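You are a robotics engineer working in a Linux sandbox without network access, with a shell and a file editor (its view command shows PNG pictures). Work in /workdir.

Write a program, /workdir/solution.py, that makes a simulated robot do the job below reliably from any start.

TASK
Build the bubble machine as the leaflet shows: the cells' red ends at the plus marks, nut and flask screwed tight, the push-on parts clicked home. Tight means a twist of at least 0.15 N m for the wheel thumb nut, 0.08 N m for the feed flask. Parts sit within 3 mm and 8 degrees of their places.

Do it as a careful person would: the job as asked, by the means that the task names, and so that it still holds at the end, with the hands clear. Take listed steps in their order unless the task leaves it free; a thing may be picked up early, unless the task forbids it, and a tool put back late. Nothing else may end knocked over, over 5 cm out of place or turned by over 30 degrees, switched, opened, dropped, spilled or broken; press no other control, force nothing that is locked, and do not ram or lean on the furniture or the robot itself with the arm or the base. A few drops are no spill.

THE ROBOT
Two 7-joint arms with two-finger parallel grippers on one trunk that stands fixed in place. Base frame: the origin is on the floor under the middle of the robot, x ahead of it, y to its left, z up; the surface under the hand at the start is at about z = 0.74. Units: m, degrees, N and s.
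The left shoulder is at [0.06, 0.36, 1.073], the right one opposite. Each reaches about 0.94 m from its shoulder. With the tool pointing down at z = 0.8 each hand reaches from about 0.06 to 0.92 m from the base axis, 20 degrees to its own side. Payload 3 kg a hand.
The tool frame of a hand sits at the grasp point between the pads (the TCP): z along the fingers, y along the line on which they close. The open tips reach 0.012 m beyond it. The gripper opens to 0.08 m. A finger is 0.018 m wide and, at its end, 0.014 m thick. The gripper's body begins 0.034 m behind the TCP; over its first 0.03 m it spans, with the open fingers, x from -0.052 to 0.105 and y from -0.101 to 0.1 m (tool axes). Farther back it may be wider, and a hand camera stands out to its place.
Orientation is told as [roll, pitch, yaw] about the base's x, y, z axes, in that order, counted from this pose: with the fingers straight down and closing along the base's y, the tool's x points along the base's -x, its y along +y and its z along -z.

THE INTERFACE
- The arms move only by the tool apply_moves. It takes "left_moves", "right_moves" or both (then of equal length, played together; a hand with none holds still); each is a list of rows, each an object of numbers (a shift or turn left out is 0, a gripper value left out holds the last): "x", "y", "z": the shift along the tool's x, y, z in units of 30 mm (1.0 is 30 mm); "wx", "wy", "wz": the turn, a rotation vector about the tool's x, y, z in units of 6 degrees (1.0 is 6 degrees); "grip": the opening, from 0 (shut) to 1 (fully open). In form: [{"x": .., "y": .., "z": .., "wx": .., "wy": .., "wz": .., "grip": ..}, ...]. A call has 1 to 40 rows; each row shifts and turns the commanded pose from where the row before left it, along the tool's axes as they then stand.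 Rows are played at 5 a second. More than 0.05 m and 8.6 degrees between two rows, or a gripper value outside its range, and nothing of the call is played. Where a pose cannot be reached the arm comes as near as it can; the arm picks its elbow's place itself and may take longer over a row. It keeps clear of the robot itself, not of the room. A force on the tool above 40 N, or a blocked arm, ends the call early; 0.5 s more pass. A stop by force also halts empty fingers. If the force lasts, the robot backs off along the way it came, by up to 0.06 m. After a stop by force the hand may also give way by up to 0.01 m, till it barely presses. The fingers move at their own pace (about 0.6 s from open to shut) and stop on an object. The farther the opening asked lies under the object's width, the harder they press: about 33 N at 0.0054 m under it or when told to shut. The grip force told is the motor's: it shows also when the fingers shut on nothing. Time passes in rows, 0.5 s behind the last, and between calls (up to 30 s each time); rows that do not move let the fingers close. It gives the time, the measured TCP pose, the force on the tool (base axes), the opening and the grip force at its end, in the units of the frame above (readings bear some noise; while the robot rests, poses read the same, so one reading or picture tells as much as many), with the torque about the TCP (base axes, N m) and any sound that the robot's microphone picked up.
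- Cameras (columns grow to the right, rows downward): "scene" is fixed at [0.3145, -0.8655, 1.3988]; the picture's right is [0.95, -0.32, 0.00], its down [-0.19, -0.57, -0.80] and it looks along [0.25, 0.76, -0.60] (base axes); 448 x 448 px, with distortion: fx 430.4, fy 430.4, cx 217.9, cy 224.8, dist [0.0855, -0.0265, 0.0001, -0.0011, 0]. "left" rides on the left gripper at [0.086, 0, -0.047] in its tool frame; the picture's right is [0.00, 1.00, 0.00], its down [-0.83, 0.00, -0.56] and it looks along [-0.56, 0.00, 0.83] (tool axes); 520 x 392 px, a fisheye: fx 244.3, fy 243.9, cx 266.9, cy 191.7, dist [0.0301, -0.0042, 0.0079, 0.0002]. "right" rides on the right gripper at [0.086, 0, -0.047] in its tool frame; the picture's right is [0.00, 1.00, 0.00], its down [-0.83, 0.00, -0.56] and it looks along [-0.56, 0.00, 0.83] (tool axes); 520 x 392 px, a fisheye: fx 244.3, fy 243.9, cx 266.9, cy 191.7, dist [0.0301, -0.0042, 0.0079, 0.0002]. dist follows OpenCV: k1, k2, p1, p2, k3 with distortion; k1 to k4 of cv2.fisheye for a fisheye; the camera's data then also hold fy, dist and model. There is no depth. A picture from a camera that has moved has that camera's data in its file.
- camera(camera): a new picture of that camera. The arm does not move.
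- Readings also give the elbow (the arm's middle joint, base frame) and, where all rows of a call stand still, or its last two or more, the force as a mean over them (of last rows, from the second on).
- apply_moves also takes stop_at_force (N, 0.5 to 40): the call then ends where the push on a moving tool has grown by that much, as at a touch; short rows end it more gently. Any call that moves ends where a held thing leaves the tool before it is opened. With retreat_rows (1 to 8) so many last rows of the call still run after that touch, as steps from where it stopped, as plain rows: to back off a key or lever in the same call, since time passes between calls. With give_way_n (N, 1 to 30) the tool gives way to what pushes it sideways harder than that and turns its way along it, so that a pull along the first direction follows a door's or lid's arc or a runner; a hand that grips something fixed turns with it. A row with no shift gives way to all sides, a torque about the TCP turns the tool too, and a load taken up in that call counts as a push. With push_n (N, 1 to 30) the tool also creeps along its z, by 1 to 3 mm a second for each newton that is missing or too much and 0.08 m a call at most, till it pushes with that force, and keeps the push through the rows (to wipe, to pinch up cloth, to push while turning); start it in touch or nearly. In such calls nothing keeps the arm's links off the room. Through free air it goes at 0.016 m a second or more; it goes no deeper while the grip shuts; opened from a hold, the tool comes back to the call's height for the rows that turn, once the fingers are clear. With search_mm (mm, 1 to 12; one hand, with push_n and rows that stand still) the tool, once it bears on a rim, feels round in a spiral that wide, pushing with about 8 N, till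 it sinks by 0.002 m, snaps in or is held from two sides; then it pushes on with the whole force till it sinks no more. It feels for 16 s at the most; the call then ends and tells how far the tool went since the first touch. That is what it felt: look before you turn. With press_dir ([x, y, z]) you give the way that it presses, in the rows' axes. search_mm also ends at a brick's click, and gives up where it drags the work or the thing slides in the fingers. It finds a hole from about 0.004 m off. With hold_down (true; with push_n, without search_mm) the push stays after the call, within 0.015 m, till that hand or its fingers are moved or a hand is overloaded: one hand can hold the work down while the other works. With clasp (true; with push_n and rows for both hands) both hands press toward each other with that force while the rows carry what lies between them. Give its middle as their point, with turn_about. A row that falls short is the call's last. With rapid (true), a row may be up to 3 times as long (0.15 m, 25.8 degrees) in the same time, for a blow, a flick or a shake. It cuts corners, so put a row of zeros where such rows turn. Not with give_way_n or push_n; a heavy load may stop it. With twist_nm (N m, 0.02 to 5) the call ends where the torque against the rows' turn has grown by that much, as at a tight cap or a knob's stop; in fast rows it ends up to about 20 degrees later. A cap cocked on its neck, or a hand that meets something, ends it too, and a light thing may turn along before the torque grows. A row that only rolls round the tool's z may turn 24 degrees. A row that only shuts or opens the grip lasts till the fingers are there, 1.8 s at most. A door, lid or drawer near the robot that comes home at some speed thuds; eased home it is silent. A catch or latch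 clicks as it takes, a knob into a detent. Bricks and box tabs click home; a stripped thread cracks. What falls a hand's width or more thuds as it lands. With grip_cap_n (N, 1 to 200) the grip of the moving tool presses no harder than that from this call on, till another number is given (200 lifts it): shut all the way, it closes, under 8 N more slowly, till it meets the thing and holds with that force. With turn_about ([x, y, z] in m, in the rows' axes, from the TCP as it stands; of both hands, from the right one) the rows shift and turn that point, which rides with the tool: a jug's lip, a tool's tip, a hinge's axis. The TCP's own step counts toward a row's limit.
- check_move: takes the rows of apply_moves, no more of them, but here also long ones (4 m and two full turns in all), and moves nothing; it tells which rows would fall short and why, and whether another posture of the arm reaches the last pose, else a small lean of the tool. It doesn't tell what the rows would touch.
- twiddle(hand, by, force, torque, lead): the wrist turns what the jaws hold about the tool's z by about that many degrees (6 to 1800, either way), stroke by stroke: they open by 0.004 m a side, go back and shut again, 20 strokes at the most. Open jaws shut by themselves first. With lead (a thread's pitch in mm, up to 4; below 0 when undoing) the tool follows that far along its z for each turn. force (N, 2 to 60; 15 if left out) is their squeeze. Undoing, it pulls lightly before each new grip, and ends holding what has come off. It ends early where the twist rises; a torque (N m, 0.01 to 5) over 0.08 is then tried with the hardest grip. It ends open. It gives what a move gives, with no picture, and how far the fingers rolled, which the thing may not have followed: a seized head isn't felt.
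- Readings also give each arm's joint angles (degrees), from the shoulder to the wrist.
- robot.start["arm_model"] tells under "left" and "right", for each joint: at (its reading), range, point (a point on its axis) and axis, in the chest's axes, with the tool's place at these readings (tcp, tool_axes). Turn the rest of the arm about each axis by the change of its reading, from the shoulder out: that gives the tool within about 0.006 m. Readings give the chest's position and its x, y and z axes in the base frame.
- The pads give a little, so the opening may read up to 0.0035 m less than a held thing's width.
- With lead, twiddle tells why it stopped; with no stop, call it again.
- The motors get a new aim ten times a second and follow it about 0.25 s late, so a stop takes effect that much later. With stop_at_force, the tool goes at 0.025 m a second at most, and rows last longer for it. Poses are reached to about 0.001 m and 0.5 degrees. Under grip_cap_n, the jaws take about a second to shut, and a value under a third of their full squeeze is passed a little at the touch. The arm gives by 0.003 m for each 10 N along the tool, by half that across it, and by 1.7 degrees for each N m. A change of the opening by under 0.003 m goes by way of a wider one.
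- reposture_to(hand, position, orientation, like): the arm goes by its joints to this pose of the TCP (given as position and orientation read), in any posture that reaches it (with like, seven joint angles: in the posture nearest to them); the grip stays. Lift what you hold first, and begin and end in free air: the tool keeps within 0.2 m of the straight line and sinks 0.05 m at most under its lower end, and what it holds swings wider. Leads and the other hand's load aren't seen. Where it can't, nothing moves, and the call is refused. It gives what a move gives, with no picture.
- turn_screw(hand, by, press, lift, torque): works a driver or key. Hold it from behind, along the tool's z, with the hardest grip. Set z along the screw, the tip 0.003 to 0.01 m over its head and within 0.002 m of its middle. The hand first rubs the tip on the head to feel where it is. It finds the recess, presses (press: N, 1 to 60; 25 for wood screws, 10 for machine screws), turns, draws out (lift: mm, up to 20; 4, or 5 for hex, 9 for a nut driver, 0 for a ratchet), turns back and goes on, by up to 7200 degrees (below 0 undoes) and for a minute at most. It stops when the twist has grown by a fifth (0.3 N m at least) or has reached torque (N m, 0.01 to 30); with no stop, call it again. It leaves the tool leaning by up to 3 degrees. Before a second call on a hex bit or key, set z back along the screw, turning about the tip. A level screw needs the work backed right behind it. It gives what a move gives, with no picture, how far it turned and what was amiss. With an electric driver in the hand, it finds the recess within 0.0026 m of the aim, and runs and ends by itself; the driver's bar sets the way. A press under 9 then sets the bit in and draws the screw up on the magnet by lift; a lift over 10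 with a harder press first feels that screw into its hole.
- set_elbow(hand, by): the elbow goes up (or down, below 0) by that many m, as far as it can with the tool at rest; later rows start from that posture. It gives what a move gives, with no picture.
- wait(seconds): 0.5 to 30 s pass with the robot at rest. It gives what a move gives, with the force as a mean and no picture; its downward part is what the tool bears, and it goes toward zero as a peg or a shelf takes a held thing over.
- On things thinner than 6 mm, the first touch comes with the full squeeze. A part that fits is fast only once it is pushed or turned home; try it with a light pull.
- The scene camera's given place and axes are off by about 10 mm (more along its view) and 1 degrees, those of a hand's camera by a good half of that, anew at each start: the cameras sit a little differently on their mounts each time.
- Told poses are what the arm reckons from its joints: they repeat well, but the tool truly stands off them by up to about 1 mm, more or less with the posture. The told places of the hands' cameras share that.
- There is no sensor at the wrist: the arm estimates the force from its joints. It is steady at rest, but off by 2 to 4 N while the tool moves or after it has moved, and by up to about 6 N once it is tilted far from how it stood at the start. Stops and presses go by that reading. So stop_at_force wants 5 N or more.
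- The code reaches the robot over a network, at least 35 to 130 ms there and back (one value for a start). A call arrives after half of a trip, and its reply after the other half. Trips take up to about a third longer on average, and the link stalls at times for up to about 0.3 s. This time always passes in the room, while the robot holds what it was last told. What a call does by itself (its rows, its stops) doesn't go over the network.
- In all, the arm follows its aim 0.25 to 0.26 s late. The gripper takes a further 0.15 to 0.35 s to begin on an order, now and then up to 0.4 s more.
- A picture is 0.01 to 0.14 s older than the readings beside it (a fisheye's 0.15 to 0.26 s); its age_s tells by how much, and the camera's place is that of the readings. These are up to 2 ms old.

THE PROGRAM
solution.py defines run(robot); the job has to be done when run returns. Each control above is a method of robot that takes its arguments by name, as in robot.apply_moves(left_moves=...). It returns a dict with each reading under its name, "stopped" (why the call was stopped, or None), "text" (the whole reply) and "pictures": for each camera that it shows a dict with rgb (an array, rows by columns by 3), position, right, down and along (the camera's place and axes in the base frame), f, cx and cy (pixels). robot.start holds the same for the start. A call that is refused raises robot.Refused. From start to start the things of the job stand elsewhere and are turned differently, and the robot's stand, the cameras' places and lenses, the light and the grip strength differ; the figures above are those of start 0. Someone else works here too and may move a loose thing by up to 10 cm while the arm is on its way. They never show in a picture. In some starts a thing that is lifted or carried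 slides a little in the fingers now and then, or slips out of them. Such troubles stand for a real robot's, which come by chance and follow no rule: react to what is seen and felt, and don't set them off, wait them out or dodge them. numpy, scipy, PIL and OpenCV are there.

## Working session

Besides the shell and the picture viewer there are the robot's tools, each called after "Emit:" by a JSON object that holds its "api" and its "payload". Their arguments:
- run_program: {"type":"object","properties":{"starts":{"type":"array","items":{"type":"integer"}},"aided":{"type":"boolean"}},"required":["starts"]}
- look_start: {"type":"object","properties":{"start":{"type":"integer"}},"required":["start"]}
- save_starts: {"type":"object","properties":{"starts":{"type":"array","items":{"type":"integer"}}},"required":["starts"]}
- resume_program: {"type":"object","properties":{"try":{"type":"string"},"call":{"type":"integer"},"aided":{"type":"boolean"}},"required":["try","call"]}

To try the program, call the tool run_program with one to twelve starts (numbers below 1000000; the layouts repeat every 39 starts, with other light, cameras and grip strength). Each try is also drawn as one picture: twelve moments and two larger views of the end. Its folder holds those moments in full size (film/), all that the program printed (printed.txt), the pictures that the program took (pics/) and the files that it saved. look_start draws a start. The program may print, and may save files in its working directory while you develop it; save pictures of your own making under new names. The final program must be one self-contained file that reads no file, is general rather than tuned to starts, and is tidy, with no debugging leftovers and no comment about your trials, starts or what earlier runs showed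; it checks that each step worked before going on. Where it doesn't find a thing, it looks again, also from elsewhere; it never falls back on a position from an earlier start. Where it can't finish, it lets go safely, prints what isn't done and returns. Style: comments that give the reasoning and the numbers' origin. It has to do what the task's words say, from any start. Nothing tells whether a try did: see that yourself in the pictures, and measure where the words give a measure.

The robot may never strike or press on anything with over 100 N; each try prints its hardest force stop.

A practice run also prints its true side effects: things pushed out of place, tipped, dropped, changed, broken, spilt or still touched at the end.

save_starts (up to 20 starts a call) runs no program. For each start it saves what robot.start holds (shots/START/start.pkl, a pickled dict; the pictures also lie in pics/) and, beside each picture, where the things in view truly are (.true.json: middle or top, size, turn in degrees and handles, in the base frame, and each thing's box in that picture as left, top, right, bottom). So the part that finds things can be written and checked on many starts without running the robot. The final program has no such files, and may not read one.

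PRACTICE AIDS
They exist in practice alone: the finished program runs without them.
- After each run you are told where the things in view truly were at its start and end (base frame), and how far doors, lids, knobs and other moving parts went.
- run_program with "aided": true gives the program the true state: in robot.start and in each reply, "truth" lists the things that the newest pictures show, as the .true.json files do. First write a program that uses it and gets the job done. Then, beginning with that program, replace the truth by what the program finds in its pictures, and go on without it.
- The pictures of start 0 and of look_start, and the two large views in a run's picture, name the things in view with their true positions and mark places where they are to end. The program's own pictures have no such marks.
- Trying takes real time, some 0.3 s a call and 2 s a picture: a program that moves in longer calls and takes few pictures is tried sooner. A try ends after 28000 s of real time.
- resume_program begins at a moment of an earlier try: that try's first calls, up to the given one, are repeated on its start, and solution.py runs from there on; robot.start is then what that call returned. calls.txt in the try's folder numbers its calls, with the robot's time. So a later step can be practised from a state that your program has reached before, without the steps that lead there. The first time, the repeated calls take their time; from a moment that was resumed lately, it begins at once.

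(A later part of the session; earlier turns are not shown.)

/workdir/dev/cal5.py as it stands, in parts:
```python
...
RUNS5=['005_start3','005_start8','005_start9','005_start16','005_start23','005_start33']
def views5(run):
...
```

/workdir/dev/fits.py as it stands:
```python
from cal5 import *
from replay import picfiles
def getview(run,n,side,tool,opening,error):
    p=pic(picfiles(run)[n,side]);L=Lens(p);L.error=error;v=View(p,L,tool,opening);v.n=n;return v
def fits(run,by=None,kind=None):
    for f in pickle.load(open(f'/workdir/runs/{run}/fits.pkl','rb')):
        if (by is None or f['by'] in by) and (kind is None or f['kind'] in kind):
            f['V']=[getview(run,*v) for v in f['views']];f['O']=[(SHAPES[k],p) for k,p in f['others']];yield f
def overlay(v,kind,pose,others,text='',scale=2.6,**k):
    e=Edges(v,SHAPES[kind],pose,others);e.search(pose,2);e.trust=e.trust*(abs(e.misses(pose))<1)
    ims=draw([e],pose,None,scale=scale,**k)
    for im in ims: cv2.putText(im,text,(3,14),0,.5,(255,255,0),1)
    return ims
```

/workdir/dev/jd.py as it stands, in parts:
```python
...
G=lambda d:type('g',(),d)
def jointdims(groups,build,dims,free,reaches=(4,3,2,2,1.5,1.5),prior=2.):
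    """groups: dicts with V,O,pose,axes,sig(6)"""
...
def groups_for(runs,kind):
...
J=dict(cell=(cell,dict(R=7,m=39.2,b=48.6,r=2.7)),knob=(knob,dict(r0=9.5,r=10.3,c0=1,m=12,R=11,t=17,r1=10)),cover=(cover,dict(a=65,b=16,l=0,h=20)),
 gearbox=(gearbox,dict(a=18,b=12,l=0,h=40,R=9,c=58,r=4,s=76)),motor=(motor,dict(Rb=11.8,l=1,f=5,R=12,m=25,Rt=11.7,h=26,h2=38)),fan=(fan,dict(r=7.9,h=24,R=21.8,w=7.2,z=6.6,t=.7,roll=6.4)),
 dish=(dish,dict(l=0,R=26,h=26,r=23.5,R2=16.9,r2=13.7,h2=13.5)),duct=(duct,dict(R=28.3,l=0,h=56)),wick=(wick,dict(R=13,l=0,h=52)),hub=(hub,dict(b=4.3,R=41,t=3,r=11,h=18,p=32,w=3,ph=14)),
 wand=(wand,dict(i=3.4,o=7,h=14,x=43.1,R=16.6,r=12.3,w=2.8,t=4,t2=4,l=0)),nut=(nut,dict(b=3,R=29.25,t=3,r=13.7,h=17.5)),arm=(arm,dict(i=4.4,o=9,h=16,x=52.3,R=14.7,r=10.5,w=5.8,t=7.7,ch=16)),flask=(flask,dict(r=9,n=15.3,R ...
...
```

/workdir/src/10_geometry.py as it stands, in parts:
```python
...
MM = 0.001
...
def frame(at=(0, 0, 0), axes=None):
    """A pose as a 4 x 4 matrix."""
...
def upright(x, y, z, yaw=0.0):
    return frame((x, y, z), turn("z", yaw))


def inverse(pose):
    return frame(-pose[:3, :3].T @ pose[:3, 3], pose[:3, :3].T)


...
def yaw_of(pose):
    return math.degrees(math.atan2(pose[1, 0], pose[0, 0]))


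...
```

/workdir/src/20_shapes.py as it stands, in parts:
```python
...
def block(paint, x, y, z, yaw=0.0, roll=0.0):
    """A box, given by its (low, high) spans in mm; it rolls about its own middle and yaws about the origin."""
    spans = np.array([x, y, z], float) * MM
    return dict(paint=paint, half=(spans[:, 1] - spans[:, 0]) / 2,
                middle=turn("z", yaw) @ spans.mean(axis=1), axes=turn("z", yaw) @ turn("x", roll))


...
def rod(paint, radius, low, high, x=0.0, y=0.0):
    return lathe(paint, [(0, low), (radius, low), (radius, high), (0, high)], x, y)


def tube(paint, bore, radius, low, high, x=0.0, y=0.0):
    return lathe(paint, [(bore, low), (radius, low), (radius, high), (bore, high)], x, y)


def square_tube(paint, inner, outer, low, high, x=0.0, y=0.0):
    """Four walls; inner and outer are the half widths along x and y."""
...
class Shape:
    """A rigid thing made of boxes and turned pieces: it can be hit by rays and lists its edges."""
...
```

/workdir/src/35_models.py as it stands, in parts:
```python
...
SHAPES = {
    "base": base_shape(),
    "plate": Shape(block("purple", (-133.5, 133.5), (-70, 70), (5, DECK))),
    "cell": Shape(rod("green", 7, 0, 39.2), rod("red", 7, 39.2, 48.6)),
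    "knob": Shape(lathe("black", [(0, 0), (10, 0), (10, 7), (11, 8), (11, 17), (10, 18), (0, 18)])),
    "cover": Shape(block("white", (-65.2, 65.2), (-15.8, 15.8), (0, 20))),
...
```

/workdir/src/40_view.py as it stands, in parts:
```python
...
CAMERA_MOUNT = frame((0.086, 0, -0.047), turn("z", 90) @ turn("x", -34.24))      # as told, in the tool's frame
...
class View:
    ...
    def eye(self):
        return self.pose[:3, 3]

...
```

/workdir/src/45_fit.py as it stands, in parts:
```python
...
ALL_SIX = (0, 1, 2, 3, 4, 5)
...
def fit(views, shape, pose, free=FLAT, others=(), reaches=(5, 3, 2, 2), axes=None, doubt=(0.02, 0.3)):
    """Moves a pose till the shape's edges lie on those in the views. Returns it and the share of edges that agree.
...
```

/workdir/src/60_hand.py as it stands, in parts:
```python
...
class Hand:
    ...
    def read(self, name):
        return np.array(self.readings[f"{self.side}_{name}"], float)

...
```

View /workdir/v/a.png

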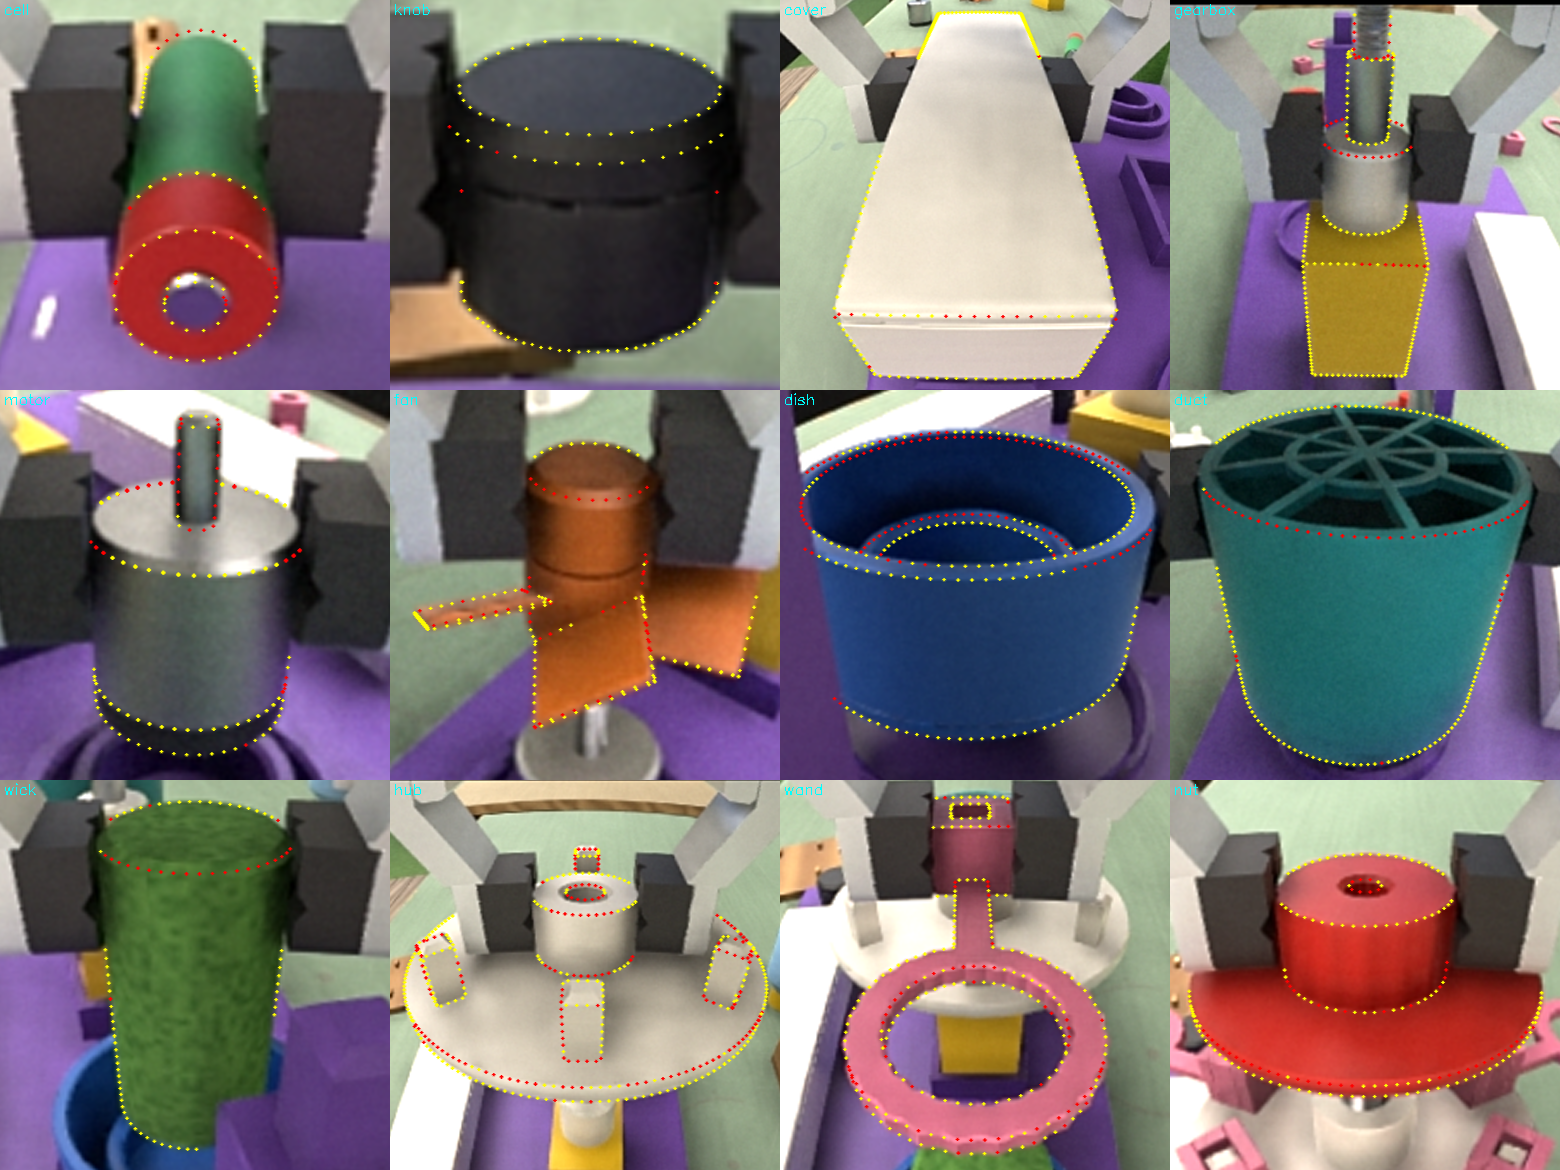

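```bash
cd /workdir/dev; cat > g3.py <<'EOF'
from jd import *
runs=['007_start9','007_start33']
D=dict(hub=dict(b=4.2,R=41,t=3.4,r=11,h=18,p=32,w=3,ph=15.5),wand=dict(i=3.4,o=7,h=14,x=43.2,R=16.8,r=12,w=2.9,t=3.3,t2=3.2,l=0),dish=dict(l=.4,R=26,h=25.8,r=23.1,R2=17,r2=13.7,h2=13.4),cover=dict(a=65,b=15.8,l=.4,h=20))
for k,d in D.items():
    g=groups_for(runs,k)
    for x in g: x['sig'][2]=.005;x['sig'][0]=.005
    jointdims(g,J[k][0],d,[])
    for hand in (True,False): a=np.array([(x['fit']-x['pose'])[2,3]/MM for x in g if x['hand']==hand]);print(k,'hand' if hand else 'hover',a.mean().round(2),a[:12].round(1))
# the base, z free, by camera height
for run in runs:
    o=[]
    for f in fits(run,['sense_base']):
        p=f['result'][0];p=fit(f['V'],SHAPES['base'],p,ALL_SIX,f['O'],(2,2),doubt=((.005,.005,.005),(.004,.004,.05)))[0];o.append((f['V'][0].eye[2],p[2,3]/MM-740,f['views'][0][1]=='left'))
    o=np.array(o);print([(o[o[:,2]==s,1].mean().round(2),o[o[:,2]==s,1].std().round(2)) for s in (0,1)],np.polyfit(o[:,0]-.9,o[:,1],1))
EOF
python g3.py
```

```text
     agree [0.89 0.71 0.97 0.95 0.74 0.93]
hub hand 1.32 [1.6 1.6 1.  1.1]
hub hover 1.08 [1.4 0.8]
     agree [0.87 0.86 0.83 0.89 1.   0.91 0.98 0.96 0.85 0.74 0.79 0.84]
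wand hand 0.79 [ 1.2  0.9  1.   1.   1.3  1.1  0.4  0.9  1.  -0.6  1.   0.9]
wand hover 0.46 [0.8 0.5 1.1 0.7 0.2 0.3 0.4 0.4 0.2 0.6 0. ]
     agree [0.64 0.71 0.98 0.68 0.69 0.99]
dish hand 0.23 [ 0.5  0.4 -0.1  0.3]
dish hover 0.67 [0.8 0.5]
     agree [0.99 0.99 1.   0.99 0.99 1.  ]
cover hand 0.68 [1.  0.8 0.6 0.3]
cover hover 0.83 [0.9 0.7]
[(np.float64(0.28), np.float64(0.38)), (np.float64(-0.63), np.float64(0.52))] [-4.25570138 -0.01390086]
[(np.float64(-0.05), np.float64(0.35)), (np.float64(0.13), np.float64(0.34))] [-3.04978517  0.01074853]
```

```bash
cd /workdir/dev; python - <<'EOF'
s=open('fits.py').read()
s=s.replace("L.error=error;","L.error=inverse(CAMERA_MOUNT)@frame((0,0,.0008*(run[:3]=='007')))@CAMERA_MOUNT@error;")
open('fits.py','w').write(s)
EOF
cat > g4.py <<'EOF'
from jd import *
runs=['007_start9','007_start33']
def base(d):
    g=G(d);D=20
    P=[block("purple",(-g.a,g.a),(-g.b,g.b),(g.l,g.t)),block("purple",(g.px-g.pw,g.px+g.pw),(g.wy-g.pw,g.wy+g.pw),(g.t,g.ph)),block("purple",(g.px-g.qw,g.px+g.qw),(g.wy-g.qw,g.wy+g.qw),(g.ph,g.qh)),
       tube("purple",g.m0,g.m1,g.t,g.mh,g.mx,g.wy),tube("purple",g.u0,g.u1,g.t,g.uh,g.mx,g.wy),tube("purple",g.d0,g.d1,g.t,g.dh,g.dx,g.wy),
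       *square_tube("purple",(g.g0,g.g0-6),(g.g1,g.g1-6),g.t,g.gh,g.gx,g.wy),rod("steel",3,g.t,g.kh,g.kx,g.cy)]
    z=(g.t,g.t+.1)
    for x in (g.c1,g.c2):
        P.append(block("white",(x+g.s-1.2,x+g.s+1.2),(g.sy-5,g.sy+5),z))
        for s in (-1,1):
            P.append(block("white",(x+s*g.s-5,x+s*g.s+5),(g.sy-1.2,g.sy+1.2),z))
            P.append(block("purple",sorted((x+s*g.e0,x+s*g.e1)),(g.cy-g.ew,g.cy+g.ew),(g.t,g.eh)))
            P+=[block("purple",sorted((x+s*17,x+s*23)),sorted((g.cy+t*g.f0,g.cy+t*g.f1)),(g.t,g.fh)) for t in (-1,1)]
    return Shape(*P)
d0=dict(a=133,b=69.5,l=6,t=20,px=115.3,pw=8,wy=25,ph=92,qw=4,qh=105,m0=12.6,m1=15.8,mh=32,mx=-86.5,u0=20.8,u1=24.5,uh=28,d0=26.9,d1=29.2,dh=25.5,dx=63.3,g0=18.6,g1=21.4,gh=32,gx=-11.5,kh=31.6,kx=-109.7,cy=-42.9,c1=-44.7,c2=21.4,s=17.8,sy=-63.7,e0=26,e1=28.4,ew=12.3,eh=32,f0=7.8,f1=10.2,fh=27.7)
g=[]
for run in runs:
    for f in list(fits(run,['sense_base']))[int(sys.argv[1]):22:2]:
        p=f['result'][0];g.append(dict(V=f['V'],O=f['O'],pose=upright(*p[:2,3],.74,yaw_of(p)),axes=np.eye(3),sig=np.array([.003,.003,.0004,.002,.002,.05]),n=f['n']))
for run in RUNS5[int(sys.argv[1])::2]:
    V,B=views5(run)
    for vs in (V[:7],V[10:17]):
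        L=vs[0].lens;L.error=inverse(CAMERA_MOUNT)@frame((0,0,.0008))@CAMERA_MOUNT@L.error
        for v in vs[1::2]: g.append(dict(V=[v],O=[],pose=B,axes=np.eye(3),sig=np.array([.003,.003,.0004,.002,.002,.05])))
d=jointdims(g,base,d0,list(d0),reaches=(3,2,2,1.5,1.5));print(np.mean([x['tot'][2] for x in g])/MM)
EOF
python g4.py 0 & python g4.py 1; wait; python jd.py 007_start9,007_start33 cell knob cover gearbox motor fan dish duct wick hub wand nut | grep -v '^      '
```

```text
   a=132.99(0.19), b=69.36(0.12), l=3.83(0.63), t=19.20(0.24), px=115.52(0.20), pw=7.90(0.06), wy=25.15(0.08), ph=91.44(0.31), qw=3.96(0.11), qh=104.06(0.36), m0=12.85(0.21), m1=15.81(0.14), mh=31.31(0.36), mx=-86.52(0.18), u0=20.97(0.15), u1=24.52(0.13), uh=27.22(0.33), d0=27.20(0.14), d1=29.42(0.12), dh=25.55(0.33), dx=63.52(0.17), g0=18.56(0.11), g1=21.28(0.11), gh=31.01(0.26), gx=-11.48(0.15), kh=31.21(0.87), kx=-109.66(0.60), cy=-42.75(0.14), c1=-44.66(0.18), c2=21.55(0.19), s=18.03(0.16), sy=-63.47(0.14), e0=26.01(0.18), e1=28.30(0.25), ew=12.45(0.21), eh=31.70(0.53), f0=7.84(0.19), f1=10.07(0.28), fh=26.69(0.71)  agree [0.74 0.81 0.95 0.93 0.93 0.72 0.76 0.93 0.83 0.91 0.95 0.82]
-0.00858525520707238
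   a=133.03(0.19), b=69.36(0.11), l=3.23(0.55), t=19.20(0.23), px=115.47(0.19), pw=7.90(0.06), wy=25.11(0.07), ph=91.29(0.28), qw=3.96(0.10), qh=103.98(0.32), m0=12.92(0.19), m1=15.80(0.13), mh=31.17(0.31), mx=-86.65(0.17), u0=21.09(0.13), u1=24.57(0.11), uh=27.13(0.28), d0=27.06(0.13), d1=29.49(0.11), dh=24.91(0.30), dx=63.51(0.17), g0=18.62(0.11), g1=21.42(0.09), gh=30.87(0.25), gx=-11.56(0.14), kh=31.40(0.65), kx=-109.59(0.52), cy=-42.84(0.14), c1=-44.79(0.17), c2=21.46(0.17), s=18.01(0.15), sy=-63.50(0.14), e0=25.93(0.16), e1=28.34(0.19), ew=12.47(0.19), eh=31.09(0.43), f0=7.84(0.19), f1=10.24(0.28), fh=26.57(0.73)  agree [0.72 0.8  1.   0.93 0.93 0.86 0.82 0.95 0.82 0.98 0.95 0.82]
-0.010957396356590963
cell 6
   R=6.77(0.05), m=38.66(0.27), b=48.53(0.30), r=2.57(0.10)  agree [0.75 0.75 0.82 0.93 0.96 0.96]
knob 6
   r0=10.49(0.12), r=10.46(0.12), c0=-0.05(0.17), m=11.27(1.28), R=10.98(0.10), t=16.36(0.13), r1=9.59(0.08)  agree [0.86 0.95 0.98 0.98 1.   0.97]
cover 6
   a=65.53(0.50), b=15.78(0.12), l=0.38(0.60), h=19.83(0.42)  agree [0.99 0.98 1.   0.99 0.98 1.  ]
gearbox 6
   a=18.21(0.19), b=12.08(0.11), l=0.69(0.88), h=39.62(0.55), R=9.13(0.11), c=57.73(0.44), r=3.99(0.07), s=75.84(0.44)  agree [0.92 0.91 0.9  0.88 0.8  0.89]
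motor 6
   Rb=11.99(0.15), l=0.98(0.71), f=4.82(0.67), R=11.97(0.14), m=24.98(0.50), Rt=12.01(0.15), h=25.35(0.51), h2=37.96(0.44)  agree [0.64 0.74 0.67 0.72 0.81 0.74]
fan 6
   r=7.55(0.20), h=23.25(0.48), R=22.04(0.15), w=7.47(0.08), z=5.99(0.53), t=0.17(0.07), roll=5.91(0.13)  agree [0.92 0.96 0.89 0.89 0.91 0.94]
dish 6
   l=0.85(0.39), R=26.18(0.14), h=25.69(0.26), r=23.12(0.14), R2=17.37(0.24), r2=13.51(0.18), h2=13.25(0.32)  agree [0.83 0.85 0.99 0.82 0.95 0.97]
duct 6
   R=28.50(0.20), l=0.32(0.83), h=55.62(0.44)  agree [0.91 0.95 0.96 0.92 0.95 0.94]
wick 6
   R=12.98(0.11), l=1.67(0.83), h=51.59(0.44)  agree [0.98 0.94 1.   0.97 0.91 1.  ]
hub 6
   b=4.01(0.38), R=41.10(0.16), t=3.61(0.19), r=10.90(0.15), h=17.79(0.19), p=32.29(0.12), w=3.07(0.05), ph=15.76(0.19)  agree [0.97 0.78 0.98 0.96 0.71 0.94]
wand 24
   i=3.43(0.07), o=7.01(0.06), h=13.82(0.09), x=43.51(0.13), R=16.78(0.05), r=12.03(0.05), w=2.88(0.04), t=3.22(0.30), t2=3.12(0.11), l=0.05(0.12)  agree [0.9  0.86 0.88 0.91 0.98 0.9  1.   0.96 0.89 0.56 0.84 0.85]
nut 6
   b=2.50(0.34), R=29.65(0.11), t=2.05(0.20), r=13.55(0.10), h=16.83(0.13)  agree [1.   0.99 1.   1.   0.95 0.99]
```

```bash
cd /workdir && ls && wc -l src/* dev/*.py && cat src/00_head.py src/10_geometry.py src/20_shapes.py src/30_paints.py
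```

```text
dev
pics
runs
shots
solution.py
src
start0
v
     9 src/00_head.py
    77 src/10_geometry.py
   155 src/20_shapes.py
    22 src/30_paints.py
    85 src/35_models.py
    77 src/37_kinds.py
   178 src/40_view.py
   111 src/45_fit.py
   124 src/47_find.py
    82 src/50_bench.py
   119 src/60_hand.py
   103 src/65_plan.py
   193 src/70_fitter.py
    30 dev/a5.py
    22 dev/a6.py
    13 dev/a7.py
    20 dev/a8.py
    14 dev/a8b.py
    15 dev/a9.py
     6 dev/build.py
    25 dev/cal5.py
    46 dev/cam.py
     8 dev/f1.py
    21 dev/f2.py
     6 dev/f3.py
     9 dev/f4.py
    11 dev/f5.py
     7 dev/f6.py
    13 dev/fits.py
     6 dev/g1.py
     6 dev/g2.py
    14 dev/g3.py
    26 dev/g4.py
    65 dev/jd.py
     7 dev/lib.py
    17 dev/logs.py
    31 dev/m5.py
    66 dev/meas.py
    18 dev/mont.py
    22 dev/rec.py
    47 dev/replay.py
    26 dev/x_probe.py
    27 dev/x_search.py
  1979 total
import dataclasses
import functools
import itertools
import math

import cv2
import numpy as np
from scipy.spatial import KDTree
from scipy.spatial.transform import Rotation
# ---------------------------------------------------------------- geometry

MM = 0.001
UP = np.array([0.0, 0.0, 1.0])
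HAND_DOWN = np.diag([-1.0, 1.0, -1.0])      # the tool's axes at roll = pitch = yaw = 0


def frame(at=(0, 0, 0), axes=None):
    """A pose as a 4 x 4 matrix."""
    pose = np.eye(4)
    pose[:3, 3] = at
    if axes is not None:
        pose[:3, :3] = axes
    return pose


def turn(axis, degrees):
    """The rotation by so many degrees about "x", "y" or "z"."""
    i = "xyz".index(axis)
    j, k = (i + 1) % 3, (i + 2) % 3
    c, s = math.cos(math.radians(degrees)), math.sin(math.radians(degrees))
    matrix = np.eye(3)
    matrix[j, j], matrix[j, k], matrix[k, j], matrix[k, k] = c, -s, s, c
    return matrix


def upright(x, y, z, yaw=0.0):
    return frame((x, y, z), turn("z", yaw))


def inverse(pose):
    return frame(-pose[:3, :3].T @ pose[:3, 3], pose[:3, :3].T)


def carry(pose, points):
    """Points given in the frame of a pose, told in the frame outside it."""
    return np.asarray(points) @ pose[:3, :3].T + pose[:3, 3]


def shifted(pose, by):
    return frame(pose[:3, 3] + by, pose[:3, :3])


def raised(pose, height):
    return shifted(pose, height * UP)


def nudge(step):
    """The pose for six numbers: a shift and a rotation vector."""
    return frame(step[:3], Rotation.from_rotvec(step[3:6]).as_matrix())


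def twist_of(pose):
    return np.r_[pose[:3, 3], Rotation.from_matrix(pose[:3, :3]).as_rotvec()]


def gap(a, b):
    """How far two poses are apart: metres and degrees."""
    cosine = (np.trace(a[:3, :3].T @ b[:3, :3]) - 1) / 2
    return float(np.linalg.norm(a[:3, 3] - b[:3, 3])), math.degrees(math.acos(min(1.0, max(-1.0, cosine))))


def yaw_of(pose):
    return math.degrees(math.atan2(pose[1, 0], pose[0, 0]))


def lean_of(pose):
    return math.degrees(math.acos(min(1.0, max(-1.0, pose[2, 2]))))


def wrap(degrees, period=360.0):
    return (degrees + period / 2) % period - period / 2


def unit(vectors):
    vectors = np.asarray(vectors, float)
    return vectors / np.maximum(np.linalg.norm(vectors, axis=-1, keepdims=True), 1e-12)
# ---------------------------------------------------------------- shapes

def block(paint, x, y, z, yaw=0.0, roll=0.0):
    """A box, given by its (low, high) spans in mm; it rolls about its own middle and yaws about the origin."""
    spans = np.array([x, y, z], float) * MM
    return dict(paint=paint, half=(spans[:, 1] - spans[:, 0]) / 2,
                middle=turn("z", yaw) @ spans.mean(axis=1), axes=turn("z", yaw) @ turn("x", roll))


def lathe(paint, outline, x=0.0, y=0.0):
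    """A turned piece: a closed outline of (radius, height) in mm about an upright axis through x, y."""
    return dict(paint=paint, outline=np.array(outline, float) * MM, axis=np.array([x, y, 0.0]) * MM)


def rod(paint, radius, low, high, x=0.0, y=0.0):
    return lathe(paint, [(0, low), (radius, low), (radius, high), (0, high)], x, y)


def tube(paint, bore, radius, low, high, x=0.0, y=0.0):
    return lathe(paint, [(bore, low), (radius, low), (radius, high), (bore, high)], x, y)


def square_tube(paint, inner, outer, low, high, x=0.0, y=0.0):
    """Four walls; inner and outer are the half widths along x and y."""
    z = (low, high)
    return ([block(paint, sorted((x + s * inner[0], x + s * outer[0])), (y - outer[1], y + outer[1]), z)
             for s in (-1, 1)]
            + [block(paint, (x - inner[0], x + inner[0]), sorted((y + s * inner[1], y + s * outer[1])), z)
               for s in (-1, 1)])


class Shape:
    """A rigid thing made of boxes and turned pieces: it can be hit by rays and lists its edges."""

    EDGE_STEP = 1.5 * MM        # about 3 px in a close look, so that neighbouring samples are independent

    def __init__(self, *pieces):
        self.boxes = [p for p in pieces if "half" in p]
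        self.lathes = [p for p in pieces if "outline" in p]
        # A band is one side of an outline, swept about its axis: x, y, r0, z0, r1, z1.
        bands, self.band_paints = [], []
        for piece in self.lathes:
            for a, b in zip(piece["outline"], np.roll(piece["outline"], -1, axis=0)):
                if a[0] > 0 or b[0] > 0:
                    bands.append([*piece["axis"][:2], *a, *b])
                    self.band_paints.append(piece["paint"])
        self.bands = np.array(bands).reshape(-1, 6)
        self.paints = [p["paint"] for p in self.boxes] + self.band_paints
        self.crease_points, self.crease_ways = self._creases()
        self.low, self.high = self.crease_points.min(axis=0), self.crease_points.max(axis=0)
        self.middle = (self.low + self.high) / 2
        self.radius = float(np.linalg.norm(self.crease_points - self.middle, axis=1).max()) + MM

    def _spread(self, length):
        count = max(2, int(length / self.EDGE_STEP + 0.37))
        return (np.arange(count) + 0.5) / count

    def _creases(self):
        points, ways = [], []
        for box in self.boxes:
            for i in range(3):
                along = 2 * self._spread(2 * box["half"][i]) - 1
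                for signs in itertools.product((-1, 1), repeat=2):
                    local = np.tile(np.insert(np.array(signs, float), i, 0), (len(along), 1))
                    local[:, i] = along
                    points.append(box["middle"] + (local * box["half"]) @ box["axes"].T)
                    ways.append(np.tile(box["axes"][:, i], (len(along), 1)))
        for piece in self.lathes:
            for radius, z in piece["outline"]:
                if radius > 0:
                    a = 2 * np.pi * self._spread(2 * np.pi * radius)
                    points.append(piece["axis"] + np.c_[radius * np.cos(a), radius * np.sin(a), np.full(len(a), z)])
                    ways.append(np.c_[-np.sin(a), np.cos(a), np.zeros(len(a))])
        return np.concatenate(points), np.concatenate(ways)

    def skin(self):
        """Points all over the surface, close enough that no finger fits between them."""
        step = max(5 * MM, self.radius / 22)

        def line(low, high):
            return np.linspace(low, high, math.ceil(abs(high - low) / step) + 1)

        points = []
        for box in self.boxes:
            grid = np.stack(np.meshgrid(*(line(-half, half) for half in box["half"])), axis=-1).reshape(-1, 3)
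            points.append(box["middle"] + grid[(abs(grid) == box["half"]).any(axis=1)] @ box["axes"].T)
        for x, y, r0, z0, r1, z1 in self.bands:
            for share in line(0, math.hypot(r1 - r0, z1 - z0))[:-1] / math.hypot(r1 - r0, z1 - z0):
                radius = r0 + share * (r1 - r0)
                a = np.linspace(0, 2 * np.pi, 4 * math.ceil(radius / (2.5 * MM)) + 2)[:-1]
                points.append(np.c_[x + radius * np.cos(a), y + radius * np.sin(a), np.full(len(a), z0 + share * (z1 - z0))])
        return np.concatenate(points)

    def edges(self, eye):
        """Points and directions of all creases, and of the round sides' outlines as seen from the eye."""
        points, ways = [self.crease_points], [self.crease_ways]
        for x, y, r0, z0, r1, z1 in self.bands:
            if abs(z1 - z0) < MM:
                continue
            away = math.hypot(eye[0] - x, eye[1] - y)
            radius_at_eye = r0 + (r1 - r0) * (eye[2] - z0) / (z1 - z0)
            if away <= abs(radius_at_eye):
                continue
            share = self._spread(abs(z1 - z0))[:, None]
            for side in (-1, 1):
                a = math.atan2(eye[1] - y, eye[0] - x) + side * math.acos(radius_at_eye / away)
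                start = np.array([x + r0 * math.cos(a), y + r0 * math.sin(a), z0])
                end = np.array([x + r1 * math.cos(a), y + r1 * math.sin(a), z1])
                points.append(start + share * (end - start))
                ways.append(np.tile(unit(end - start), (len(share), 1)))
        return np.concatenate(points), np.concatenate(ways)

    def cast(self, eye, rays):
        """For unit rays from the eye: the distance to the first hit, the piece hit and its normal."""
        depth, piece, normal = np.full(len(rays), np.inf), np.full(len(rays), -1), np.zeros((len(rays), 3))

        def aimed_at(middle, radius):
            to = middle - eye
            return np.flatnonzero(rays @ to >= math.sqrt(to @ to - radius ** 2) if to @ to > radius ** 2
                                  else np.ones(len(rays), bool))

        def keep(which, t, index, normals):
            nearer = (t > 0) & (t < depth[which])
            depth[which[nearer]], piece[which[nearer]], normal[which[nearer]] = t[nearer], index, normals[nearer]

        with np.errstate(divide="ignore", invalid="ignore"):
            for index, box in enumerate(self.boxes):
                which = aimed_at(box["middle"], np.linalg.norm(box["half"]))
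                if len(which):
                    start, way = (eye - box["middle"]) @ box["axes"], rays[which] @ box["axes"]
                    a, b = (-box["half"] - start) / way, (box["half"] - start) / way
                    enter, leave = np.minimum(a, b), np.maximum(a, b).min(axis=1)
                    keep(which, np.where(enter.max(axis=1) < leave, enter.max(axis=1), -1), index,
                         box["axes"].T[enter.argmax(axis=1)])
            for index, (x, y, r0, z0, r1, z1) in enumerate(self.bands, len(self.boxes)):
                which = aimed_at(np.array([x, y, (z0 + z1) / 2]), math.hypot(max(r0, r1), (z1 - z0) / 2))
                if not len(which):
                    continue
                start, way = eye - (x, y, z0), rays[which]
                if z0 == z1:
                    t = -start[2] / way[:, 2]
                    r = np.hypot(start[0] + t * way[:, 0], start[1] + t * way[:, 1])
                    keep(which, np.where((r - r0) * (r - r1) <= 0, t, -1), index, np.tile(UP, (len(which), 1)))
                    continue
                slope = (r1 - r0) / (z1 - z0)
                r = r0 + slope * start[2]
                a = way[:, 0] ** 2 + way[:, 1] ** 2 - (slope * way[:, 2]) ** 2
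                b = way[:, :2] @ start[:2] - r * slope * way[:, 2]
                root = np.sqrt(b * b - a * (start[:2] @ start[:2] - r * r))
                for t in ((-b - root) / a, (-b + root) / a):
                    hit = start + t[:, None] * way
                    keep(which, np.where(hit[:, 2] * (hit[:, 2] - (z1 - z0)) <= 0, t, -1), index,
                         unit(np.c_[unit(hit[:, :2]), np.full(len(t), -slope)]))
        return depth, piece, normal
# Colours as the logarithm of red, green and blue over those of the table top, read off the parts' upper faces; then
# by how much a face may be darker and lighter than that.
PAINTS = {
    "table": (0.0, 0.0, 0.0, 1.0, 0.6),
    "black": (-0.53, -0.64, -0.5, 1.0, 0.25),
    "blue": (-0.98, -0.47, 0.22, 1.2, 0.35),
    "green": (-0.45, 0.1, -0.31, 0.65, 0.35),
    "grey": (-0.08, -0.18, -0.01, 0.9, 0.35),
    "label": (0.52, 0.44, 0.64, 0.6, 0.35),
    "mirror": (-0.42, -0.44, -0.42, 0.5, 0.2),        # bright metal that shows the table
    "olive": (-0.15, 0.14, -0.41, 0.95, 0.3),
    "orange": (0.43, -0.31, -0.87, 0.8, 0.4),
    "pink": (0.46, -0.12, 0.19, 0.95, 0.3),
    "purple": (-0.02, -0.48, 0.35, 0.8, 0.3),
    "red": (0.45, -0.8, -0.79, 0.85, 0.45),
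    "sky": (0.32, 0.41, 0.73, 0.5, 0.3),
    "steel": (0.14, 0.04, 0.2, 0.6, 0.8),
    "teal": (-1.0, -0.15, -0.03, 1.2, 0.35),
    "white": (0.62, 0.48, 0.59, 0.65, 0.45),
    "wood": (0.3, -0.08, -0.32, 1.0, 0.35),
    "yellow": (0.58, 0.28, -0.9, 0.75, 0.4),
}
```

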